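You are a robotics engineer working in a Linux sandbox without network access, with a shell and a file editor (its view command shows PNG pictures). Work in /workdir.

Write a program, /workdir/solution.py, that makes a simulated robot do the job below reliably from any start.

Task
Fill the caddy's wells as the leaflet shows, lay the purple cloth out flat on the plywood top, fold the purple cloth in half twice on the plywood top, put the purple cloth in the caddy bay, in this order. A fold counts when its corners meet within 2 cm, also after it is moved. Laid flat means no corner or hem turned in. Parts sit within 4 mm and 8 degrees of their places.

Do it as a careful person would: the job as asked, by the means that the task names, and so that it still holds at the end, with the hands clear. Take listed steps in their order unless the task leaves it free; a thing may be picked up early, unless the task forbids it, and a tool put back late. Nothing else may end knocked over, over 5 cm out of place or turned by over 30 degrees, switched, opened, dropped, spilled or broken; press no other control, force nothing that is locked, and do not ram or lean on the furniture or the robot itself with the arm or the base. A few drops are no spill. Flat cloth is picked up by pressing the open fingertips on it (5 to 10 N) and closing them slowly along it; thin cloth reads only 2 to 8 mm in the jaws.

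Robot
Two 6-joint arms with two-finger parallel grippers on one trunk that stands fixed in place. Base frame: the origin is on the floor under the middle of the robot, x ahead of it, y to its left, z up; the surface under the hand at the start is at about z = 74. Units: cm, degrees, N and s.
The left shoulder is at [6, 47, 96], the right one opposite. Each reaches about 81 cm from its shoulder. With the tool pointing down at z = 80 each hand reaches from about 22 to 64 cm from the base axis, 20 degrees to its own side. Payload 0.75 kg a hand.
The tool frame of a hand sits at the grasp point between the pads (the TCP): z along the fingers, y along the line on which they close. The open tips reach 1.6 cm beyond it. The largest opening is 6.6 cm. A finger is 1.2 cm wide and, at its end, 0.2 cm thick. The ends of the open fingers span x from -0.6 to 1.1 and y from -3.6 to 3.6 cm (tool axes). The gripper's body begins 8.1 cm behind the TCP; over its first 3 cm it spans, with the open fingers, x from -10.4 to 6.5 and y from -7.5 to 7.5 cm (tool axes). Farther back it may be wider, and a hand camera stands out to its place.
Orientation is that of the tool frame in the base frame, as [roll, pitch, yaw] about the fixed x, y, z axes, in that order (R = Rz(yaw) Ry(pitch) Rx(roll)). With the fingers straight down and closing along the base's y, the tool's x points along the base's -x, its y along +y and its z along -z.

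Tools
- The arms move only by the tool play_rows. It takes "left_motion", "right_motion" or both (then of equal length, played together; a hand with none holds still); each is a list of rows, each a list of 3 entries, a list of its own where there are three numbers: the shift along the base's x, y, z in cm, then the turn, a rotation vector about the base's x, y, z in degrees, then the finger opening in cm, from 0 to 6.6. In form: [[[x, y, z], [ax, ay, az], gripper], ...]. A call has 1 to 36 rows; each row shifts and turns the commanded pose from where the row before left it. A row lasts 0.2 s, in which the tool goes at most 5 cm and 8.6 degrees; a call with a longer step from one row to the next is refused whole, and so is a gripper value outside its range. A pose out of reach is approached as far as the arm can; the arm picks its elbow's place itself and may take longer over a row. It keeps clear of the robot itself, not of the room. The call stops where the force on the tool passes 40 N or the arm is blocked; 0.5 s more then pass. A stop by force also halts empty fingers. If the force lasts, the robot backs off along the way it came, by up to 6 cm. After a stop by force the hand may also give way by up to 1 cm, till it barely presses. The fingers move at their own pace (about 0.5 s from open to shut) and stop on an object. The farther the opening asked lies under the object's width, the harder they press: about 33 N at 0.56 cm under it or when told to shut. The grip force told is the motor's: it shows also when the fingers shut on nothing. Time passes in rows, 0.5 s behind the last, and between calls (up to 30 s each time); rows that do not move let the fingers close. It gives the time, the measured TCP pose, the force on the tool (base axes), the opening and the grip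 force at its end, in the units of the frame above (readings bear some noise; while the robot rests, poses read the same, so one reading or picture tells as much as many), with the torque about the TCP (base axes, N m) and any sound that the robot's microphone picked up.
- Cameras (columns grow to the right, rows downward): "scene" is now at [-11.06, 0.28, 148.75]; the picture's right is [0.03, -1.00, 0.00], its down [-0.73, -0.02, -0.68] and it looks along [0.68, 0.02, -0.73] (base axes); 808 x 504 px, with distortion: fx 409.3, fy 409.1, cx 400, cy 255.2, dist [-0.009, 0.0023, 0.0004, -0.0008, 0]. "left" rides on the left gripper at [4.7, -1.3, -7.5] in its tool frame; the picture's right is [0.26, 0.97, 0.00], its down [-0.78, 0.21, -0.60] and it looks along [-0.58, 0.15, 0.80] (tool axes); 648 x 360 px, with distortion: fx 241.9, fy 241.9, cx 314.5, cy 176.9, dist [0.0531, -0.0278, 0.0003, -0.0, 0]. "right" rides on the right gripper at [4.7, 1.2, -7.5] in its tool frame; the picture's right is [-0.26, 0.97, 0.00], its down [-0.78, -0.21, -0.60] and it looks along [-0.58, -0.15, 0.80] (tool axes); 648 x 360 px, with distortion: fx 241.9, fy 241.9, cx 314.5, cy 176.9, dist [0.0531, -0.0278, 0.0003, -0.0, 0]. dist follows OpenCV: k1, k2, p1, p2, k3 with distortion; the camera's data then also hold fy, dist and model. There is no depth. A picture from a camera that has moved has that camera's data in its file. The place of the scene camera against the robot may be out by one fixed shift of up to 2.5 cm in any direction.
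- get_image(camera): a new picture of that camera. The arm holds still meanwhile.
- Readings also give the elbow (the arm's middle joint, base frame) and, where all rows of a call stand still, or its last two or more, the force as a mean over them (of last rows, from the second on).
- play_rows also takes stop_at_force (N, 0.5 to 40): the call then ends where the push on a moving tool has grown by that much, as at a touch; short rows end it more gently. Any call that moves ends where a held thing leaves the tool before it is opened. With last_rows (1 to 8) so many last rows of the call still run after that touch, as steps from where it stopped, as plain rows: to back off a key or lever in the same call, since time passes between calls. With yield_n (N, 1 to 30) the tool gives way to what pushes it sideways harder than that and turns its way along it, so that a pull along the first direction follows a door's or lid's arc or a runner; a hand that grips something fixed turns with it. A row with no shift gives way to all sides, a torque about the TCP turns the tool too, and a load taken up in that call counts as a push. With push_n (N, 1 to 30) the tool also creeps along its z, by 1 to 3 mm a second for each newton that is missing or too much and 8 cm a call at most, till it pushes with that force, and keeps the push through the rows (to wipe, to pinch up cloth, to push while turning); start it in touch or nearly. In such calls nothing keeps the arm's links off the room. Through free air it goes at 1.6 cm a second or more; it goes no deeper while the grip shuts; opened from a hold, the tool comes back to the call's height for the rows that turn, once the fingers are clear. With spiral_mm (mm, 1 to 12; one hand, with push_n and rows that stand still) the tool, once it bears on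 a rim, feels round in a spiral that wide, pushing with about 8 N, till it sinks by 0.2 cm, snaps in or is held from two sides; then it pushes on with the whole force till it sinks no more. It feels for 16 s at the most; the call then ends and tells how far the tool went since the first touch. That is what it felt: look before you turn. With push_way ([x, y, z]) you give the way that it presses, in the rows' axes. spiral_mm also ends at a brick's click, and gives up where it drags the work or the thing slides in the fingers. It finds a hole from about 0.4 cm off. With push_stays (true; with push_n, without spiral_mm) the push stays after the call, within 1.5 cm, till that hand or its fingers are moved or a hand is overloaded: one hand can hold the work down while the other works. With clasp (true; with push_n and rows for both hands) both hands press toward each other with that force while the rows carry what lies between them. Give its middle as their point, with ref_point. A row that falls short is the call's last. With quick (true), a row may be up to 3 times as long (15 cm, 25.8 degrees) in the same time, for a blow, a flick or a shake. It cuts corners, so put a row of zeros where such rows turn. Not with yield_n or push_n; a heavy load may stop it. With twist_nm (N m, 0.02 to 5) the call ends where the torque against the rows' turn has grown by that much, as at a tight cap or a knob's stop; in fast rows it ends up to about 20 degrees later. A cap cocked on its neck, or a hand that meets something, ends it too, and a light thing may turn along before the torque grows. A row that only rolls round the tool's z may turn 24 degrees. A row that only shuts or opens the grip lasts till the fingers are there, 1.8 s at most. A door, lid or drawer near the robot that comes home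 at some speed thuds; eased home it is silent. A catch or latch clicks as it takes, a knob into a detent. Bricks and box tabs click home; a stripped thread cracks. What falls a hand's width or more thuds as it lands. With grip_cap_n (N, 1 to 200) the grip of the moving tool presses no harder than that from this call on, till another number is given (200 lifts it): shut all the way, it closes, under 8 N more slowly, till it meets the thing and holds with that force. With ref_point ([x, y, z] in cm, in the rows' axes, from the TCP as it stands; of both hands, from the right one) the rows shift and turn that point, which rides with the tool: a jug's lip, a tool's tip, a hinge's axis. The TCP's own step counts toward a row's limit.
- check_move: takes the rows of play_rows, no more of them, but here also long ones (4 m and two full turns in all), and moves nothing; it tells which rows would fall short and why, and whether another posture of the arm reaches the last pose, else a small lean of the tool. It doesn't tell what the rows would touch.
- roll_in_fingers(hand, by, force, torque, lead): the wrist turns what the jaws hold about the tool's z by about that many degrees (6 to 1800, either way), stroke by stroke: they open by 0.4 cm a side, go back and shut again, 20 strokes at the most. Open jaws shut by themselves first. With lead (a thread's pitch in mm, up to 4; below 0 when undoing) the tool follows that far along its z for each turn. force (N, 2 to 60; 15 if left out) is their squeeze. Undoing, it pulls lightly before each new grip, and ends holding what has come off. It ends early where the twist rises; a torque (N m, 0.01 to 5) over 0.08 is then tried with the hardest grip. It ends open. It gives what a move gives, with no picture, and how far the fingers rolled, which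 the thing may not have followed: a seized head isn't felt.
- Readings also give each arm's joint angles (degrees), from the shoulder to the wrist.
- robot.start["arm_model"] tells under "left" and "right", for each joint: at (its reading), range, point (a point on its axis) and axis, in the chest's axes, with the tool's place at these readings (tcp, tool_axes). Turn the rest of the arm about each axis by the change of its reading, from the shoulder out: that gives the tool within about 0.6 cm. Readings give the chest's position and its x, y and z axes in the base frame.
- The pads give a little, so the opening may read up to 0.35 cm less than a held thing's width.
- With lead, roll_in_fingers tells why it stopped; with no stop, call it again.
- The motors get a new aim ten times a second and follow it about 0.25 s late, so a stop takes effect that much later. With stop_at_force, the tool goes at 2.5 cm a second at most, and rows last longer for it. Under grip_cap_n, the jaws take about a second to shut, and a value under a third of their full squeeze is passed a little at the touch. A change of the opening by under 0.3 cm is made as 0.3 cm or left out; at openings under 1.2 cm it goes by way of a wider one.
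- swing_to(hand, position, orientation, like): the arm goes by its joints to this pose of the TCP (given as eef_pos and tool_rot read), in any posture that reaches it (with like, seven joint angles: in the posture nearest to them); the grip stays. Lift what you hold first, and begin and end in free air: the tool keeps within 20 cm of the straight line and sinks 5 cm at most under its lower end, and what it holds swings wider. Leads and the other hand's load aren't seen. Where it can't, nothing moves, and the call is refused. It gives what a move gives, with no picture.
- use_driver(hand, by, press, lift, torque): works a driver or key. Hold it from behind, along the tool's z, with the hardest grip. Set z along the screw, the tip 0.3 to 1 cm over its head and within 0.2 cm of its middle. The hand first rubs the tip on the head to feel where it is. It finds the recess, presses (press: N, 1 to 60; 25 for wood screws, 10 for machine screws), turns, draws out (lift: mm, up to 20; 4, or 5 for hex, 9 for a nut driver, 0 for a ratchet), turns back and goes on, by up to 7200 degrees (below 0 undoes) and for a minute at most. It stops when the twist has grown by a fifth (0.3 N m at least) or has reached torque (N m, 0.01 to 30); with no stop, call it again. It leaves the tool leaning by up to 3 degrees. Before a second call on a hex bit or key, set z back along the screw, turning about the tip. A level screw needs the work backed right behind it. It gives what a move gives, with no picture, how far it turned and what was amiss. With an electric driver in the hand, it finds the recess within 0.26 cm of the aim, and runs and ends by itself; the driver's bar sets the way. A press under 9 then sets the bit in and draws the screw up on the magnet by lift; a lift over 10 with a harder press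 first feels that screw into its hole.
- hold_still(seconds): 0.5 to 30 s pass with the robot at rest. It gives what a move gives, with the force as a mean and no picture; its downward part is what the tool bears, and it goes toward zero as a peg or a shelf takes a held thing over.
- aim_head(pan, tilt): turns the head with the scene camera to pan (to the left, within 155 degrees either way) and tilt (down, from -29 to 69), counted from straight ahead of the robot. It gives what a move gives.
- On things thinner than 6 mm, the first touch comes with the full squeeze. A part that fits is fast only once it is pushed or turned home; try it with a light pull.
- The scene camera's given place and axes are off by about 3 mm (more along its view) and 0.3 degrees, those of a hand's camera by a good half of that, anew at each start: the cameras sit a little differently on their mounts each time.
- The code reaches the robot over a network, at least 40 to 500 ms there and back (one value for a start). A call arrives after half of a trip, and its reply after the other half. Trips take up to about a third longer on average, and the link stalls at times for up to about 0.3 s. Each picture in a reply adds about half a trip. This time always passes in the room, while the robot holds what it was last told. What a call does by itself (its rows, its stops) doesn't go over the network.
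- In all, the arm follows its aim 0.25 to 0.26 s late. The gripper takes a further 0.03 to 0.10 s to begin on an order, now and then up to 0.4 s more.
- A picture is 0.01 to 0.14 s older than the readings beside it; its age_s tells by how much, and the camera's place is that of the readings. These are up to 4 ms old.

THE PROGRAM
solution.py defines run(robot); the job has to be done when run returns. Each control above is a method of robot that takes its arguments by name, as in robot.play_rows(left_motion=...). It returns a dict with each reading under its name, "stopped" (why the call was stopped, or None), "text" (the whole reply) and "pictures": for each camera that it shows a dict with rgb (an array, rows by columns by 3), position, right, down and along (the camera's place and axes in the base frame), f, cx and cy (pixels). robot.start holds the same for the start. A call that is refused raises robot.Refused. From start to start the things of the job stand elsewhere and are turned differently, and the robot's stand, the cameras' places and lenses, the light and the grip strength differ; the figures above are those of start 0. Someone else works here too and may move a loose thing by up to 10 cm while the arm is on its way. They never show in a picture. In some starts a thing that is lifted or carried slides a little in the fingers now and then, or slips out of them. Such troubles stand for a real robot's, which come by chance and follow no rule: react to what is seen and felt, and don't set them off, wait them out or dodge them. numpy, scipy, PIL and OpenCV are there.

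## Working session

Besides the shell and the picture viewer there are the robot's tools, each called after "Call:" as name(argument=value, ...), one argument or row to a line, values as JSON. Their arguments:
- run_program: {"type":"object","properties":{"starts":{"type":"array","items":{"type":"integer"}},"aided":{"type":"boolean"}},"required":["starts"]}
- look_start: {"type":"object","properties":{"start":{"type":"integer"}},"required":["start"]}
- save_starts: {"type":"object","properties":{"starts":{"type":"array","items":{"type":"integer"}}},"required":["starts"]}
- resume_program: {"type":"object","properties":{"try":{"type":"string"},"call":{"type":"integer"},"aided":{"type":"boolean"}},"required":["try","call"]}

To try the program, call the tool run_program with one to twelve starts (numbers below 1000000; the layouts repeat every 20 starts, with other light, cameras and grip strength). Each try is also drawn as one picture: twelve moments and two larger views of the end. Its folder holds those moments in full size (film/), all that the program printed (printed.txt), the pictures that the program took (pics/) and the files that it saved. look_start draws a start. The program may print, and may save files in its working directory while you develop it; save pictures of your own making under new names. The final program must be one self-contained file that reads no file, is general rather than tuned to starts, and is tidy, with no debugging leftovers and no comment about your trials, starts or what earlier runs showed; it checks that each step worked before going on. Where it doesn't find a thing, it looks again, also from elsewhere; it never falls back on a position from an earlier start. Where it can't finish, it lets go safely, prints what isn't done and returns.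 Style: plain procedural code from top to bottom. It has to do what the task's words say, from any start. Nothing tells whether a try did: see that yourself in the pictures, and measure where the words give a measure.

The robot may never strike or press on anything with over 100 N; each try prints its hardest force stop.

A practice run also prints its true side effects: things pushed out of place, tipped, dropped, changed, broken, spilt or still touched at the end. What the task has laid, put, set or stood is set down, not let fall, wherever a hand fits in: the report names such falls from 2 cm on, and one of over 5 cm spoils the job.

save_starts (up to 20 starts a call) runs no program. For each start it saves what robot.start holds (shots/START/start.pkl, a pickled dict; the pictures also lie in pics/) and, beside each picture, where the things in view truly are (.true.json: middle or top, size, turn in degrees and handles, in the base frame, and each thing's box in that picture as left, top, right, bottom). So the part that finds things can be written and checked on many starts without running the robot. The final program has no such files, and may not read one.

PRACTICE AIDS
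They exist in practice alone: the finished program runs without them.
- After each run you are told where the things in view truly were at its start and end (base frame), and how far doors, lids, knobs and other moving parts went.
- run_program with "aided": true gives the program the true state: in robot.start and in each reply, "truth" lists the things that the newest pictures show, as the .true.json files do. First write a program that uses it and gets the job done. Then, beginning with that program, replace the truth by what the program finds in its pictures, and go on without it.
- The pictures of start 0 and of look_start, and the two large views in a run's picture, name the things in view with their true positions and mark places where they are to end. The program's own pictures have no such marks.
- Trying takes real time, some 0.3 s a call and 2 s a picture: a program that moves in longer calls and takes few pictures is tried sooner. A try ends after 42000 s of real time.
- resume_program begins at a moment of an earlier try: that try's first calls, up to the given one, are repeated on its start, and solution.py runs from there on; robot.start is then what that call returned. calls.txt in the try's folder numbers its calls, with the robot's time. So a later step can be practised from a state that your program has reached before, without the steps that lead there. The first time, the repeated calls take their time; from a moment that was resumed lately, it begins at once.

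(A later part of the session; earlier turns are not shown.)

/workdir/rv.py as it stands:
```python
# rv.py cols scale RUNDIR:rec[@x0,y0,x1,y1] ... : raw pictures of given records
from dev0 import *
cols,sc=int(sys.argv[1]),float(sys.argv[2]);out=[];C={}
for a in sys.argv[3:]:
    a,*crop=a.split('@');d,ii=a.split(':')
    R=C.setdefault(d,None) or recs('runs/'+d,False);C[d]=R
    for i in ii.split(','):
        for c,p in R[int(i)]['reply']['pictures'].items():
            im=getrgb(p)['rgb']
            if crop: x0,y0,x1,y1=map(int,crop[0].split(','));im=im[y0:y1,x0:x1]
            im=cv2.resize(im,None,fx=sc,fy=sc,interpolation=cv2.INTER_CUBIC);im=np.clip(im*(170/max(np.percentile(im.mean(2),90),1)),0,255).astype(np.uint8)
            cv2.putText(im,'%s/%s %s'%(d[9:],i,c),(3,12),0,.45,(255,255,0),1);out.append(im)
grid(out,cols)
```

View /workdir/tmp/a.png

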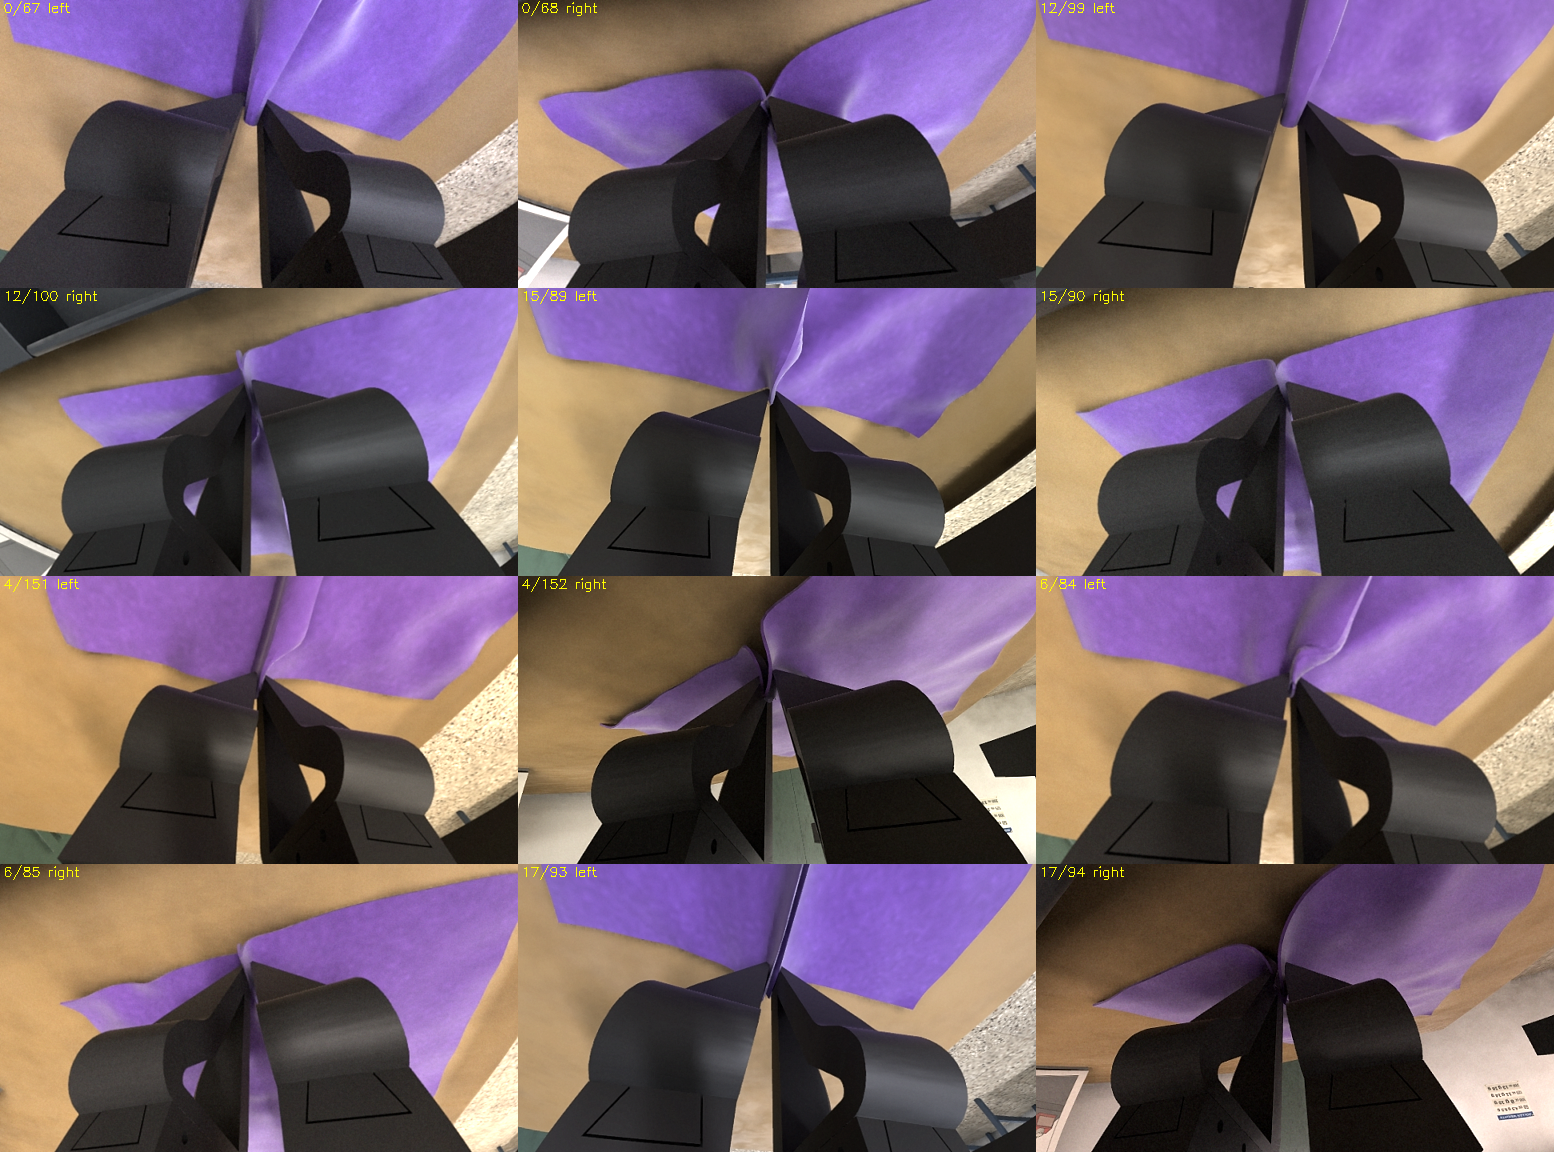

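```bash
cd /workdir && for s in 2 7; do echo "== $s"; awk '/FLAT/{exit} 1' runs/030_start$s/log.txt | grep -E "SEE|lack|tuck|iron|FLAPS|shoved|STOPPED|lay " | sed -e 's/np.float64//g; s/array//g' | sed -E 's/SEE ([0-9.]+) [0-9.]+ ([0-9]+|-1) open ([0-9.]+) top ([0-9.]+) .* sides/SEE \1 idle \2 open \3 top \4/; s/(lack [0-9.]+ [0-9.]+).*/\1/' | cut -c1-170; done
```

```text
== 2
[30 62 216] SEE 0.21 idle 0 open 0.23 top 79.8 [15.7, 9.3, 3.7, 18.8]
[34 76 309] lay [-1.0, 0.0] [47.0, 58.5] [47, 6, 37, 21, 14]
[39 90 435] SEE 0.45 idle 0 open 0.45 top 78.0 [19.0, 14.2, 23.8, 11.3]
[43 104 514] lay [1.0, 0.0] [47.0, 58.5] [7, 13, 45, 6, 2]
[48 118 615] SEE 0.53 idle 0 open 0.51 top 77.0 [16.9, 20.2, 26.8, 11.3]
[48 118 615] lack 66.31 13.46
[54 135 706] SEE 0.64 idle 0 open 0.67 top 77.1 [15.1, 20.1, 28.6, 21.3]
[54 135 706] lack 41.97 10.92
[60 151 770] SEE 0.72 idle 0 open 0.75 top 78.0 [21.1, 18.8, 29.7, 22.9]
[60 151 770] lack 32.36 8.19
[66 167 831] SEE 0.7 idle 0 open 0.72 top 77.0 [17.7, 20.5, 28.0, 23.0]
[66 167 831] lack 37.8 8.31
[72 183 886] SEE 0.82 idle 1 open 0.85 top 77.3 [21.4, 19.3, 29.7, 27.1]
[72 183 886] lack 48.08 6.29
[72 183 886] tuck 114.01 [50.5, 67.21] 5.08 goal [46.0, 68.59]
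[78 196 932] SEE 0.88 idle -1 open 0.91 top 76.8 [25.0, 22.4, 29.4, 26.8]
[78 196 932] tuck 90.93 [46.92, 66.83] 2.69 goal [46.0, 68.59]
[82 208 985] shoved [-0.93, 0.65, 0.0] [-0.44, -0.32] [1.44, -2.02, -0.93]
[84 208 995] FLAPS over left tip [47.7, 71.7, 74.3] hold 4.0 A[-15.3, -21.2, 0.0] B[13.4, -22.4, 0.0] C[14.8, 3.4, -4.5] D[-12.6, 4.6, -3.4] top 75.3
[88 218 1039] STOPPED ['left'] stopped in row 4 (left hand): the force on the tool passed its limit at 49 N (the readings [(([48.7, 54. , 75.8]), ([2.9, 0.1, 3.3]))]
[92 226 1079] SEE 0.96 idle 2 open 0.98 top 75.6 [27.2, 29.6, 29.6, 26.8]
[92 226 1079] lack 2.77 2.46
[98 242 1136] SEE 0.96 idle 0 open 0.99 top 75.6 [27.2, 29.6, 29.6, 26.9]
[98 242 1136] lack 1.56 2.44
[104 256 1193] SEE 0.97 idle 0 open 0.99 top 75.6 [27.0, 29.5, 29.5, 27.5]
[104 256 1193] lack 1.47 2.16
[104 256 1193] tuck 126.27 [27.9, 61.63] 2.16 goal [46.0, 68.59]
[110 270 1240] SEE 0.96 idle -1 open 0.99 top 75.6 [27.0, 29.5, 29.5, 27.4]
[110 270 1240] tuck 107.36 [40.5, 64.86] 2.28 goal [46.0, 68.59]
[116 282 1284] SEE 0.97 idle -1 open 0.99 top 75.6 [27.3, 29.7, 29.6, 27.1]
[116 282 1284] tuck 96.25 [45.74, 68.56] 1.91 goal [46.0, 68.59]
[120 293 1329] shoved [-0.92, 0.63, 0.0] [-0.38, -0.35] [0.77, -2.17, -0.52]
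[122 293 1338] FLAPS over left tip [46.0, 71.3, 74.3] hold 4.0 A[-20.0, -9.1, 0.0] B[-1.5, -32.1, 0.0] C[21.3, -13.5, 0.0] D[2.4, 5.2, -3.7] top 74.8
[126 304 1388] STOPPED ['left'] stopped in row 4 (left hand): the force on the tool passed its limit at 60 N (the readings [(([46.1, 42.9, 75.8]), ([0.5, 1. , 0.5]))]
[130 313 1434] SEE 0.97 idle 1 open 1.0 top 75.6 [27.2, 29.7, 29.8, 27.5]
[130 313 1434] lack 1.43 2.03
[130 313 1434] tuck 92.84 [45.95, 59.76] 2.03 goal [46.0, 68.59]
[136 326 1489] SEE 0.97 idle -1 open 1.0 top 75.6 [27.3, 29.5, 29.7, 27.5]
[136 326 1489] tuck 87.66 [47.5, 68.13] 1.77 goal [46.0, 68.59]
[140 336 1544] shoved [-0.97, 0.55, 0.0] [-0.44, -0.28] [1.08, -2.47, -0.41]
[142 336 1555] FLAPS over left tip [48.1, 71.4, 74.3] hold 4.0 A[-21.1, -8.9, 0.0] B[-3.4, -32.5, 0.0] C[20.2, -14.5, 0.0] D[1.8, 5.2, -3.3] top 74.8
[146 347 1610] STOPPED ['left'] stopped in row 4 (left hand): the force on the tool passed its limit at 51 N (the readings [(([49. , 42.6, 75.8]), ([ 2.9, -0.7,  0.3]))]
[150 356 1660] SEE 0.97 idle 2 open 1.0 top 75.6 [27.2, 29.6, 29.7, 27.6]
[150 356 1660] lack 1.39 1.93
[150 356 1660] tuck 86.78 [48.9, 59.46] 1.93 goal [46.0, 68.59]
[156 370 1706] SEE 0.97 idle -1 open 1.0 top 75.7 [27.4, 29.5, 29.7, 27.6]
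[156 370 1706] tuck 92.17 [45.46, 68.12] 1.79 goal [46.0, 68.59]
[160 380 1751] shoved [-1.08, 0.58, 0.0] [-0.37, -0.44] [1.07, -2.33, -0.54]
[162 380 1759] FLAPS over left tip [45.8, 71.7, 74.3] hold 4.04 A[-20.4, -8.3, 0.0] B[-3.5, -32.4, 0.0] C[20.6, -15.2, 0.0] D[3.0, 4.9, -3.6] top 74.8
[166 391 1813] STOPPED ['left'] stopped in row 4 (left hand): the force on the tool passed its limit at 62 N (the readings [(([46. , 43. , 75.8]), ([-3.9, -0.3,  1.2]))]
[170 400 1873] SEE 0.97 idle 3 open 1.0 top 75.7 [27.2, 29.6, 29.8, 27.6]
[170 400 1873] lack 1.33 1.76
[170 400 1873] iron [49.4, 60.94] -99.0 2.07
[173 405 1887] FLAPS iron 0 left tip [48.6, 56.9, 81.2] hold 3.8 A[16.5, -20.4, 0.0] B[37.7, 0.3, 0.0] C[16.6, 21.3, 0.0] D[-1.2, 0.2, 1.6] top 75.7
[178 412 1927] FLAPS iron 1 left tip [48.7, 56.6, 77.5] hold 6.56 A[16.6, -20.7, 0.0] B[37.3, 0.3, 0.0] C[15.6, 20.8, 0.0] D[-1.2, -0.9, 1.5] top 75.6
[184 420 1956] FLAPS iron 2 left tip [48.7, 56.8, 80.6] hold 0.0 A[15.9, -20.7, 0.0] B[36.6, 0.4, 0.0] C[15.1, 21.0, 0.0] D[-2.7, -0.1, 1.6] top 75.7
[186 423 1963] SEE 0.98 idle 4 open 1.0 top 75.7 [27.8, 29.5, 29.8, 27.7]
[186 423 1963] lack 1.23 1.51
[186 423 1963] tuck 87.93 [46.95, 60.95] 1.51 goal [46.0, 68.59]
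[192 436 2006] SEE 0.98 idle -1 open 1.0 top 75.7 [27.9, 29.5, 29.7, 27.7]
[192 436 2006] tuck 89.27 [46.35, 68.13] 1.44 goal [46.0, 68.59]
[196 446 2055] shoved [-1.05, 0.51, 0.0] [-0.46, -0.27] [1.01, -2.27, -0.69]
[198 446 2063] FLAPS over left tip [46.9, 71.1, 74.3] hold 4.04 A[-20.8, -8.8, 0.0] B[-3.5, -32.6, 0.0] C[20.3, -14.8, 0.0] D[2.4, 5.4, -3.4] top 74.8
[202 457 2111] STOPPED ['left'] stopped in row 4 (left hand): the force on the tool passed its limit at 59 N (the readings [(([47.7, 42.1, 75.8]), ([ 2.9, -0.7,  0.9]))]
[206 466 2144] SEE 0.98 idle 5 open 1.0 top 75.7 [27.6, 29.7, 29.8, 27.7]
[206 466 2144] lack 1.24 1.53
[206 466 2144] iron [49.48, 60.74] -98.0 2.11
[209 471 2157] FLAPS iron 0 left tip [48.9, 56.2, 81.1] hold 3.8 A[16.2, -20.6, 0.0] B[37.4, 0.1, 0.0] C[16.2, 21.1, 0.0] D[-1.8, 0.2, 1.6] top 75.7
[214 477 2194] FLAPS iron 1 left tip [49.0, 56.1, 77.5] hold 6.56 A[16.6, -21.0, 0.0] B[37.1, 0.3, 0.0] C[15.2, 20.5, 0.0] D[-1.9, -1.2, 1.6] top 75.7
[220 485 2225] FLAPS iron 2 left tip [49.2, 56.2, 80.6] hold 0.0 A[15.3, -21.1, 0.0] B[35.9, 0.2, 0.0] C[14.2, 20.6, 0.0] D[-3.4, -0.7, 1.6] top 75.7
[222 489 2232] SEE 0.98 idle 6 open 1.0 top 75.7 [27.7, 29.6, 29.7, 27.7]
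[222 489 2232] lack 1.26 1.59
[222 489 2232] tuck 89.87 [46.66, 60.91] 1.59 goal [46.0, 68.59]
[228 501 2268] SEE 0.98 idle -1 open 1.0 top 75.7 [27.8, 29.5, 29.6, 27.6]
[228 501 2268] tuck 90.1 [46.36, 68.09] 1.53 goal [46.0, 68.59]
[232 511 2307] shoved [-0.99, 0.46, 0.0] [-0.43, -0.34] [1.11, -2.43, -0.79]
[234 511 2314] FLAPS over left tip [46.7, 71.5, 74.3] hold 4.0 A[-20.7, -9.1, 0.0] B[-3.4, -32.9, 0.0] C[20.5, -15.2, 0.0] D[2.6, 5.0, -3.4] top 74.8
[238 522 2353] STOPPED ['left'] stopped in row 4 (left hand): the force on the tool passed its limit at 58 N (the readings [(([47. , 42.6, 75.8]), ([-0.1,  0.2, -0.2]))]
== 7
[30 56 188] SEE 0.2 idle 0 open 0.2 top 80.9 [15.6, 9.9, 9.7, 18.2]
[34 64 255] lay [1.0, 0.0] [47.0, 56.0] [51, 10, 44, 8, 4]
[41 81 406] SEE 0.38 idle 0 open 0.4 top 77.3 [25.5, 11.2, 15.6, 19.7]
[45 93 505] lay [-1.0, 0.0] [47.0, 56.0] [52, 9, 35, 21, 14]
[52 109 649] SEE 0.36 idle 0 open 0.37 top 77.4 [24.3, 7.3, 25.3, 6.0]
[56 122 721] lay [1.0, 0.0] [47.0, 56.0] [27, 10, 44, 8, 4]
[63 139 831] SEE 0.32 idle 0 open 0.36 top 77.2 [22.2, 11.6, 21.8, 10.1]
[63 139 831] lack 69.25 20.95
[69 154 894] SEE 0.35 idle 0 open 0.39 top 77.1 [19.5, 8.8, 18.8, 9.9]
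[69 154 894] lack 111.6 20.77
[75 170 965] SEE 0.6 idle 1 open 0.61 top 77.5 [28.4, 8.3, 24.6, 11.3]
[75 170 965] lack 67.86 13.27
[81 183 1017] SEE 0.58 idle 2 open 0.6 top 77.5 [28.4, 8.4, 24.2, 11.5]
[81 183 1017] lack 40.28 13.38
[87 199 1093] SEE 0.61 idle 0 open 0.62 top 76.9 [28.8, 8.6, 24.2, 11.2]
[87 199 1093] lack 65.9 12.03
[93 214 1161] SEE 0.57 idle 1 open 0.57 top 77.3 [26.5, 8.9, 20.0, 11.0]
[93 214 1161] lack 85.06 13.21
[99 231 1240] SEE 0.54 idle 2 open 0.59 top 76.9 [28.5, 8.7, 23.0, 11.1]
[103 246 1321] lay [-1.0, 0.0] [47.0, 56.0] [49, 1, 36, 21, 14]
[105 255 1394] STOPPED ['left'] stopped in row 2 (left hand): the force on the tool passed its limit at 49 N (the readings [(([30.9, 56.2, 76.2]), ([-4.5, -1.5,  7.1]))]
[110 267 1489] SEE 0.36 idle 0 open 0.37 top 77.6 [16.8, 7.4, 18.1, 6.5]
[114 276 1544] lay [1.0, 0.0] [47.0, 56.0] [31, 10, 44, 8, 4]
[121 292 1647] SEE 0.46 idle 0 open 0.44 top 77.8 [26.0, 5.1, 15.8, 13.4]
[125 301 1688] lay [-1.0, 0.0] [47.0, 56.0] [53, 9, 35, 21, 14]
[132 318 1843] SEE 0.41 idle 0 open 0.41 top 76.8 [20.5, 6.4, 20.7, 10.0]
[132 318 1843] lack 60.0 21.76
[138 333 1906] SEE 0.49 idle 0 open 0.5 top 76.8 [24.4, 6.1, 18.6, 10.4]
[138 333 1906] lack 78.64 15.07
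[144 348 1974] SEE 0.53 idle 1 open 0.52 top 76.5 [26.6, 6.8, 17.9, 11.7]
[144 348 1974] lack 67.45 14.53
[150 364 2046] SEE 0.47 idle 2 open 0.48 top 76.9 [24.1, 6.1, 15.7, 10.9]
[154 379 2099] lay [-1.0, 0.0] [47.0, 56.0] [24, 1, 35, 21, 14]
[156 388 2168] STOPPED ['left'] stopped in row 2 (left hand): the force on the tool passed its limit at 40 N (the readings [(([31. , 56.6, 76.4]), ([-2.8, -1.5,  3.9]))]
[161 396 2209] SEE 0.3 idle 0 open 0.3 top 77.0 [23.3, 3.7, 10.8, 13.4]
[165 409 2277] lay [1.0, 0.0] [47.0, 56.0] [33, 10, 44, 8, 4]
[172 431 2397] SEE 0.41 idle 0 open 0.42 top 77.7 [18.2, 16.7, 23.5, 20.5]
[172 431 2397] lack 84.6 20.67
[178 446 2457] SEE 0.4 idle 0 open 0.37 top 78.6 [20.9, 13.4, 16.3, 18.2]
[178 446 2457] lack 89.38 16.73
[184 461 2516] SEE 0.37 idle 1 open 0.38 top 78.4 [23.2, 20.3, 21.5, 20.5]
[184 461 2516] lack 113.82 21.78
[190 477 2655] SEE 0.38 idle 2 open 0.39 top 78.1 [21.8, 17.8, 19.6, 19.2]
[194 491 2834] lay [1.0, 0.0] [47.0, 56.0] [47, 10, 44, 8, 4]
[201 508 2945] SEE 0.27 idle 0 open 0.3 top 78.0 [24.2, 19.3, 17.4, 21.9]
[205 520 2980] lay [1.0, 0.0] [47.0, 56.0] [47, 10, 44, 8, 4]
```

```bash
cd /workdir && python3 kv.py 8 190 030_start2 030_start7
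```

```text
(no output)
```

View /workdir/tmp/a.png

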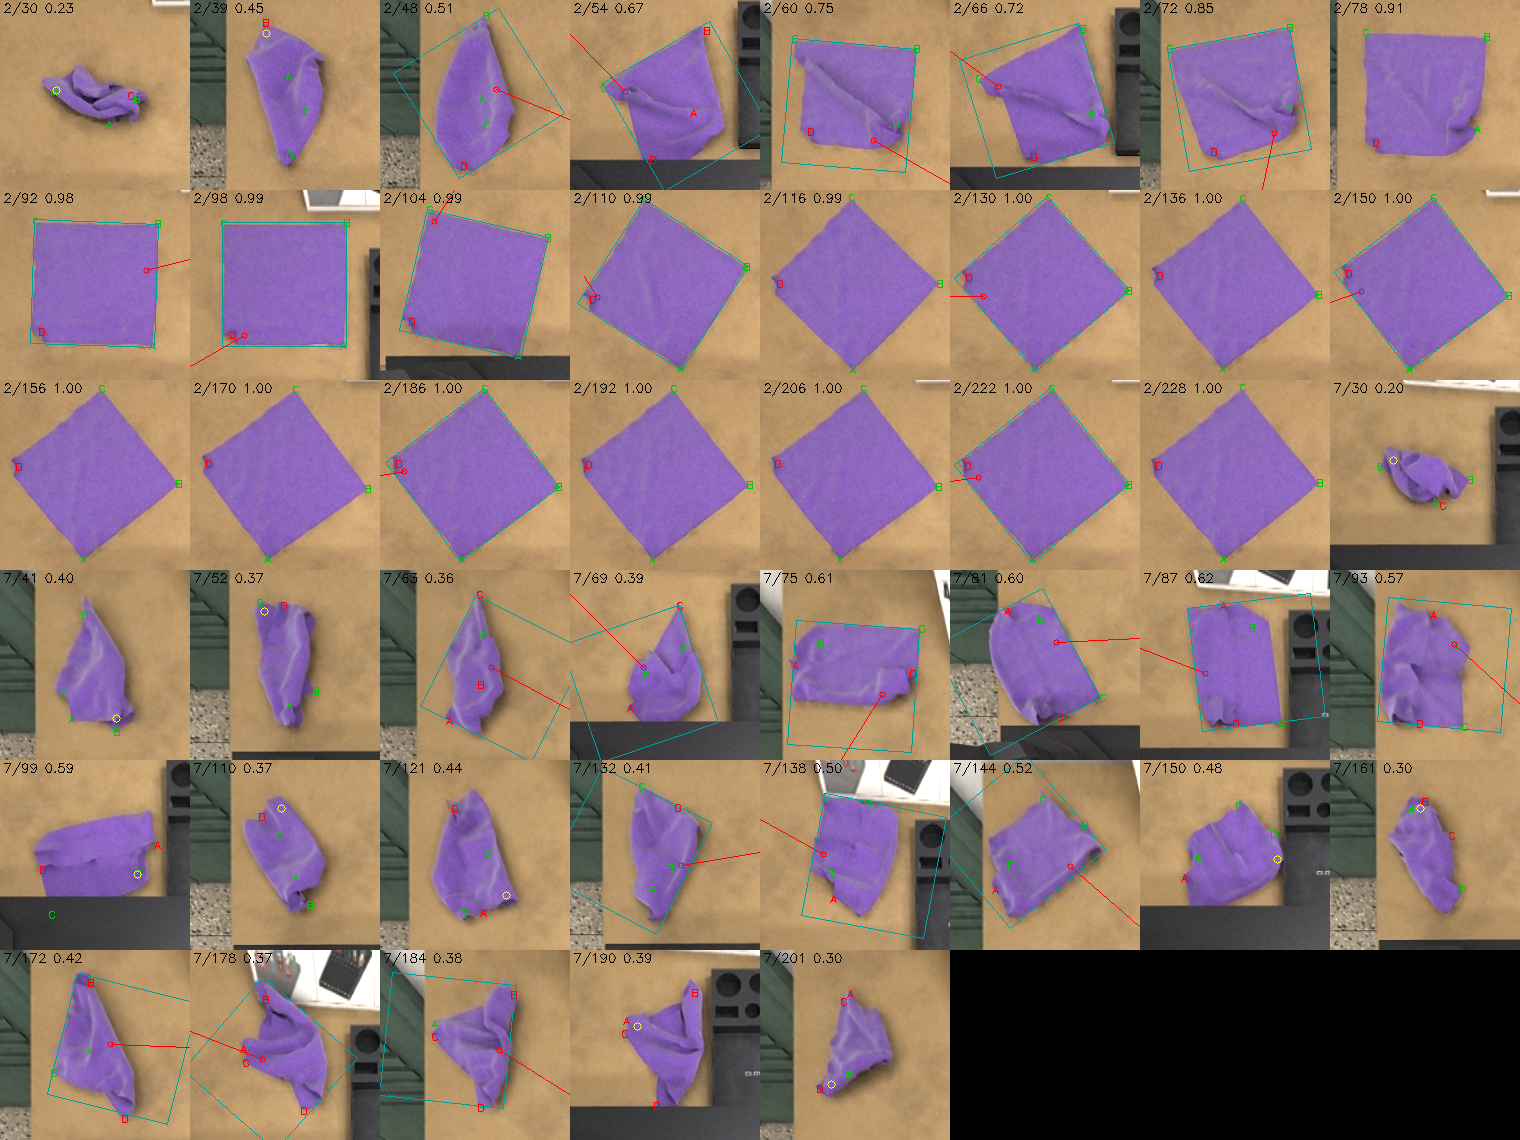

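```bash
cd /workdir && python3 rv.py 3 0.8 030_start2:172,177,183,208,213,219 && grep -l iron runs/030_*/log.txt
```

```text
runs/030_start2/log.txt
```

View /workdir/tmp/a.png

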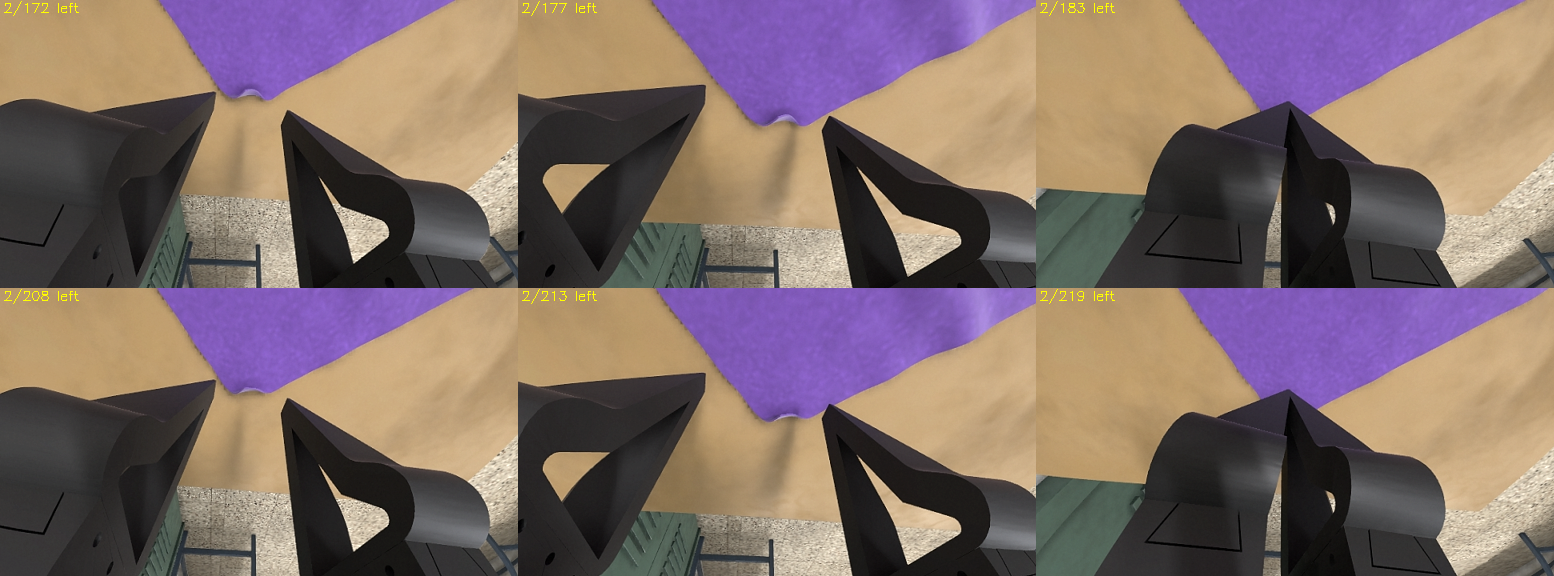

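```bash
cd /workdir && for s in 1 4 10 16; do echo "== $s"; awk '/FLAT/{exit} 1' runs/030_start$s/log.txt | grep -E "SEE|lack|tuck|iron|FLAPS|STOPPED|lay " | sed -e 's/np.float64//g; s/array//g' | sed -E 's/SEE ([0-9.]+) [0-9.]+ ([0-9]+|-1) open ([0-9.]+) top ([0-9.]+) .* sides/SEE \1 idle \2 open \3 top \4/; s/(lack [0-9.]+ [0-9.]+).*/\1/' | grep -v " lack " | cut -c1-150; done
```

```text
== 1
[30 52 189] SEE 0.2 idle 0 open 0.21 top 80.2 [17.1, 10.2, 10.2, 20.1]
[34 66 311] lay [1.0, 0.0] [52.0, 50.5] [41, 15, 44, 2, 1]
[41 83 449] SEE 0.35 idle 0 open 0.32 top 78.5 [24.3, 11.6, 20.7, 6.6]
[45 90 485] lay [-1.0, 0.0] [52.0, 50.5] [50, 4, 26, 22, 15]
[52 106 611] SEE 0.51 idle 0 open 0.5 top 78.2 [14.4, 19.1, 23.7, 11.7]
[56 119 702] lay [1.0, 0.0] [52.0, 50.5] [9, 15, 44, 2, 1]
[63 137 804] SEE 0.35 idle 0 open 0.36 top 79.0 [18.8, 14.6, 11.0, 25.4]
[69 153 870] SEE 0.35 idle 0 open 0.35 top 78.5 [18.1, 13.0, 11.0, 23.6]
[75 170 942] SEE 0.34 idle 0 open 0.36 top 78.2 [18.5, 14.0, 10.9, 26.6]
[81 183 1001] SEE 0.35 idle 0 open 0.37 top 77.8 [17.4, 13.6, 12.0, 24.8]
[87 199 1064] SEE 0.35 idle 1 open 0.37 top 77.8 [17.6, 14.6, 12.1, 25.8]
[93 215 1142] SEE 0.42 idle 2 open 0.42 top 77.5 [17.7, 11.9, 15.2, 24.8]
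[97 224 1172] lay [1.0, 0.0] [52.0, 50.5] [26, 15, 44, 2, 1]
[104 241 1278] SEE 0.48 idle 0 open 0.49 top 77.2 [19.6, 21.7, 20.0, 25.5]
[110 256 1337] SEE 0.57 idle 0 open 0.57 top 76.7 [17.6, 22.7, 16.7, 26.2]
[116 271 1401] SEE 0.64 idle 1 open 0.64 top 76.3 [17.2, 18.3, 17.0, 26.8]
[122 286 1467] SEE 0.9 idle 0 open 0.92 top 75.8 [26.0, 25.2, 23.4, 26.0]
[128 300 1524] SEE 0.91 idle 0 open 0.93 top 75.4 [29.0, 25.4, 23.6, 28.5]
[134 317 1605] SEE 0.92 idle 0 open 0.93 top 75.3 [29.2, 25.5, 23.7, 28.5]
[140 331 1663] SEE 0.92 idle 1 open 0.94 top 75.3 [29.3, 25.6, 23.9, 28.6]
[140 331 1663] tuck 54.2 [68.83, 52.9] 6.09 goal [54.5, 60.62]
[146 343 1705] SEE 0.91 idle -1 open 0.93 top 75.4 [29.4, 25.7, 23.5, 28.2]
[146 343 1705] tuck 77.96 [57.01, 54.38] 6.58 goal [54.5, 60.62]
[152 355 1743] SEE 0.91 idle -1 open 0.94 top 75.3 [29.4, 25.5, 23.6, 28.7]
[152 355 1744] tuck 93.09 [53.95, 60.1] 6.61 goal [54.5, 60.62]
[158 365 1811] FLAPS over left tip [54.4, 63.5, 74.1] hold 4.03 A[-20.2, -0.7, 0.0] B[3.4, 3.4, -13.8] C[20.8, -5.7, 0.7] D[-1.5, -23.5, 0.0] top 75.3
[166 383 1906] SEE 0.97 idle 2 open 0.99 top 76.3 [29.4, 28.4, 27.7, 28.9]
[172 398 1957] SEE 0.97 idle 0 open 0.98 top 76.3 [29.2, 28.3, 27.8, 28.5]
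[178 414 2008] SEE 0.97 idle 0 open 0.98 top 76.3 [29.4, 28.4, 27.6, 28.4]
[184 427 2052] SEE 0.97 idle 0 open 0.99 top 76.2 [29.6, 28.8, 27.7, 28.4]
[190 442 2108] SEE 0.98 idle 0 open 0.99 top 76.2 [29.6, 28.6, 27.8, 29.0]
== 4
[30 61 204] SEE 0.21 idle 0 open 0.22 top 78.8 [16.4, 9.8, 8.5, 20.8]
[34 70 280] lay [1.0, 0.0] [47.0, 54.0] [45, 13, 48, 11, 4]
[41 88 419] SEE 0.42 idle 0 open 0.4 top 77.8 [21.7, 13.2, 11.9, 26.1]
[45 98 475] lay [-1.0, 0.0] [47.0, 54.0] [44, 9, 41, 16, 9]
[52 114 629] SEE 0.43 idle 0 open 0.42 top 77.9 [22.4, 9.5, 22.6, 10.6]
[56 124 663] lay [1.0, 0.0] [47.0, 54.0] [26, 13, 48, 11, 4]
[63 147 799] SEE 0.54 idle 0 open 0.54 top 78.7 [23.4, 16.1, 21.0, 19.0]
[69 165 870] SEE 0.57 idle 0 open 0.59 top 78.0 [29.1, 20.4, 16.7, 18.5]
[75 182 947] SEE 0.86 idle 0 open 0.88 top 76.5 [29.3, 24.8, 28.8, 28.8]
[81 196 1000] SEE 0.87 idle 0 open 0.89 top 76.6 [29.3, 23.6, 29.1, 29.3]
[87 212 1054] SEE 0.97 idle 1 open 0.99 top 74.9 [29.4, 29.3, 29.1, 28.9]
[93 226 1102] SEE 0.97 idle 0 open 0.98 top 74.9 [29.3, 29.0, 29.2, 29.1]
[99 242 1162] SEE 0.96 idle 0 open 0.98 top 75.0 [29.3, 28.5, 29.2, 29.4]
[105 258 1217] SEE 0.97 idle 1 open 1.0 top 74.9 [29.4, 29.1, 28.8, 29.3]
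[111 273 1267] SEE 0.97 idle 0 open 0.99 top 74.8 [29.2, 28.9, 29.2, 29.3]
[117 287 1313] SEE 0.97 idle 0 open 1.0 top 74.9 [29.6, 29.1, 29.0, 29.3]
[123 301 1372] SEE 0.97 idle 0 open 0.98 top 74.9 [29.4, 28.7, 29.2, 29.3]
[129 318 1429] SEE 0.97 idle 1 open 0.99 top 74.9 [29.6, 29.1, 29.0, 29.2]
[135 333 1498] SEE 0.97 idle 0 open 0.99 top 74.9 [29.3, 29.1, 29.3, 29.2]
[141 345 1552] SEE 0.98 idle 0 open 1.0 top 74.9 [29.4, 29.4, 29.4, 29.1]
== 10
[30 56 183] SEE 0.27 idle 0 open 0.29 top 78.7 [17.5, 10.3, 4.5, 21.6]
[34 70 306] lay [1.0, 0.0] [47.0, 49.0] [39, 9, 44, 10, 2]
[41 87 427] SEE 0.53 idle 0 open 0.52 top 77.8 [24.6, 14.9, 21.8, 18.0]
[47 103 523] SEE 0.54 idle 0 open 0.54 top 77.0 [24.5, 14.2, 21.1, 17.7]
[53 119 612] SEE 0.61 idle 1 open 0.59 top 76.6 [23.8, 14.4, 20.8, 17.4]
[59 136 689] SEE 0.69 idle 2 open 0.7 top 76.5 [28.5, 23.5, 21.4, 17.7]
[65 151 749] SEE 0.8 idle 0 open 0.79 top 76.4 [29.1, 20.5, 27.3, 20.7]
[71 167 809] SEE 0.82 idle 0 open 0.82 top 76.0 [29.1, 23.4, 27.4, 20.9]
[77 183 868] SEE 0.81 idle 1 open 0.81 top 76.0 [29.0, 23.3, 27.1, 20.9]
[77 183 868] tuck -159.38 [50.94, 40.91] 5.83 goal [49.5, 59.28]
[83 197 927] SEE 0.83 idle -1 open 0.85 top 77.5 [29.0, 25.1, 26.6, 19.4]
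[83 197 927] tuck 152.89 [34.05, 52.47] 4.45 goal [49.5, 59.28]
[89 210 980] SEE 0.96 idle -1 open 0.96 top 76.1 [28.8, 24.9, 27.7, 28.6]
[89 210 980] tuck -49.12 [49.83, 29.05] 2.57 goal [49.5, 59.28]
[95 227 1034] SEE 0.95 idle -1 open 0.95 top 75.9 [29.3, 22.5, 29.5, 29.7]
[95 227 1035] tuck -4.17 [64.47, 23.6] 3.36 goal [49.5, 59.28]
[101 242 1095] SEE 0.88 idle -1 open 0.88 top 76.1 [29.2, 22.1, 28.3, 29.7]
[101 242 1095] tuck 32.77 [64.72, 50.06] 4.76 goal [49.5, 59.28]
[107 253 1139] SEE 0.98 idle -1 open 1.0 top 74.5 [29.7, 29.4, 29.5, 29.5]
[109 255 1144] SEE 0.98 idle 2 open 1.0 top 74.5 [29.7, 29.4, 29.5, 29.5]
[115 271 1194] SEE 0.97 idle 0 open 0.99 top 75.0 [29.4, 29.0, 29.3, 29.6]
[121 285 1238] SEE 0.99 idle 0 open 0.99 top 74.5 [29.6, 29.4, 29.6, 29.6]
== 16
[30 62 221] SEE 0.26 idle 0 open 0.26 top 78.5 [16.9, 11.3, 8.1, 22.5]
[34 77 373] lay [1.0, 0.0] [47.0, 55.0] [39, 13, 47, 10, 2]
[39 92 483] SEE 0.4 idle 0 open 0.36 top 77.7 [19.8, 12.2, 20.6, 11.5]
[45 109 578] SEE 0.4 idle 0 open 0.41 top 77.6 [20.7, 9.7, 21.6, 8.3]
[51 125 659] SEE 0.4 idle 1 open 0.41 top 77.2 [21.8, 9.5, 20.4, 10.0]
[57 142 729] SEE 0.49 idle 2 open 0.51 top 76.8 [23.5, 10.7, 29.0, 16.5]
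[61 151 768] lay [1.0, 0.0] [47.0, 55.0] [49, 13, 47, 10, 2]
[66 165 842] SEE 0.5 idle 0 open 0.48 top 77.6 [18.4, 13.5, 23.7, 19.3]
[72 183 912] SEE 0.68 idle 0 open 0.72 top 76.3 [17.2, 22.6, 20.7, 23.1]
[78 199 972] SEE 0.81 idle 0 open 0.82 top 76.1 [20.6, 22.2, 21.4, 21.3]
[84 216 1036] SEE 0.79 idle 0 open 0.83 top 75.5 [20.8, 21.9, 22.0, 21.2]
[90 232 1095] SEE 0.91 idle 0 open 0.92 top 75.3 [29.0, 22.7, 21.9, 28.2]
[96 248 1157] SEE 0.92 idle 0 open 0.93 top 75.5 [29.4, 22.5, 22.0, 28.5]
[102 263 1211] SEE 0.92 idle 1 open 0.93 top 75.3 [29.2, 22.7, 22.1, 28.4]
[102 263 1211] tuck 58.13 [62.53, 55.66] 6.49 goal [46.0, 65.12]
[108 276 1263] SEE 0.91 idle -1 open 0.92 top 75.4 [29.5, 23.0, 21.7, 28.0]
[108 276 1264] tuck 74.66 [47.09, 62.53] 6.98 goal [46.0, 65.12]
[114 288 1323] FLAPS over left tip [47.2, 68.1, 74.2] hold 4.0 A[-20.1, 1.8, 0.0] B[3.5, 1.0, 0.3] C[18.7, -11.5, 1.1] D[-6.6, -24.0, 0.0] top 75.2
[118 298 1366] STOPPED ['left'] stopped in row 4 (left hand): the force on the tool passed its limit at 59 N (the readings [(([47.5, 48.4, 75.8]), ([ 
[122 307 1410] SEE 0.98 idle 2 open 1.0 top 75.3 [29.4, 29.2, 29.5, 28.8]
[128 323 1479] SEE 0.97 idle 0 open 0.99 top 75.3 [29.4, 29.1, 29.5, 28.6]
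[134 340 1538] SEE 0.97 idle 0 open 0.99 top 74.9 [29.3, 29.3, 29.6, 28.9]
[140 356 1602] SEE 0.98 idle 0 open 0.99 top 74.8 [29.3, 29.2, 29.6, 29.2]
```

```bash
cd /workdir && A=""; for s in 0 1 4 6 8 10 12 15 16 17; do r=$(grep " STRIP" runs/030_start$s/log.txt | sed -E 's/\[([0-9]+) .*/\1/'); A="$A 030_start$s:$r@60,0,600,300"; done; python3 rv.py 3 0.98 $A
```

```text
(no output)
```

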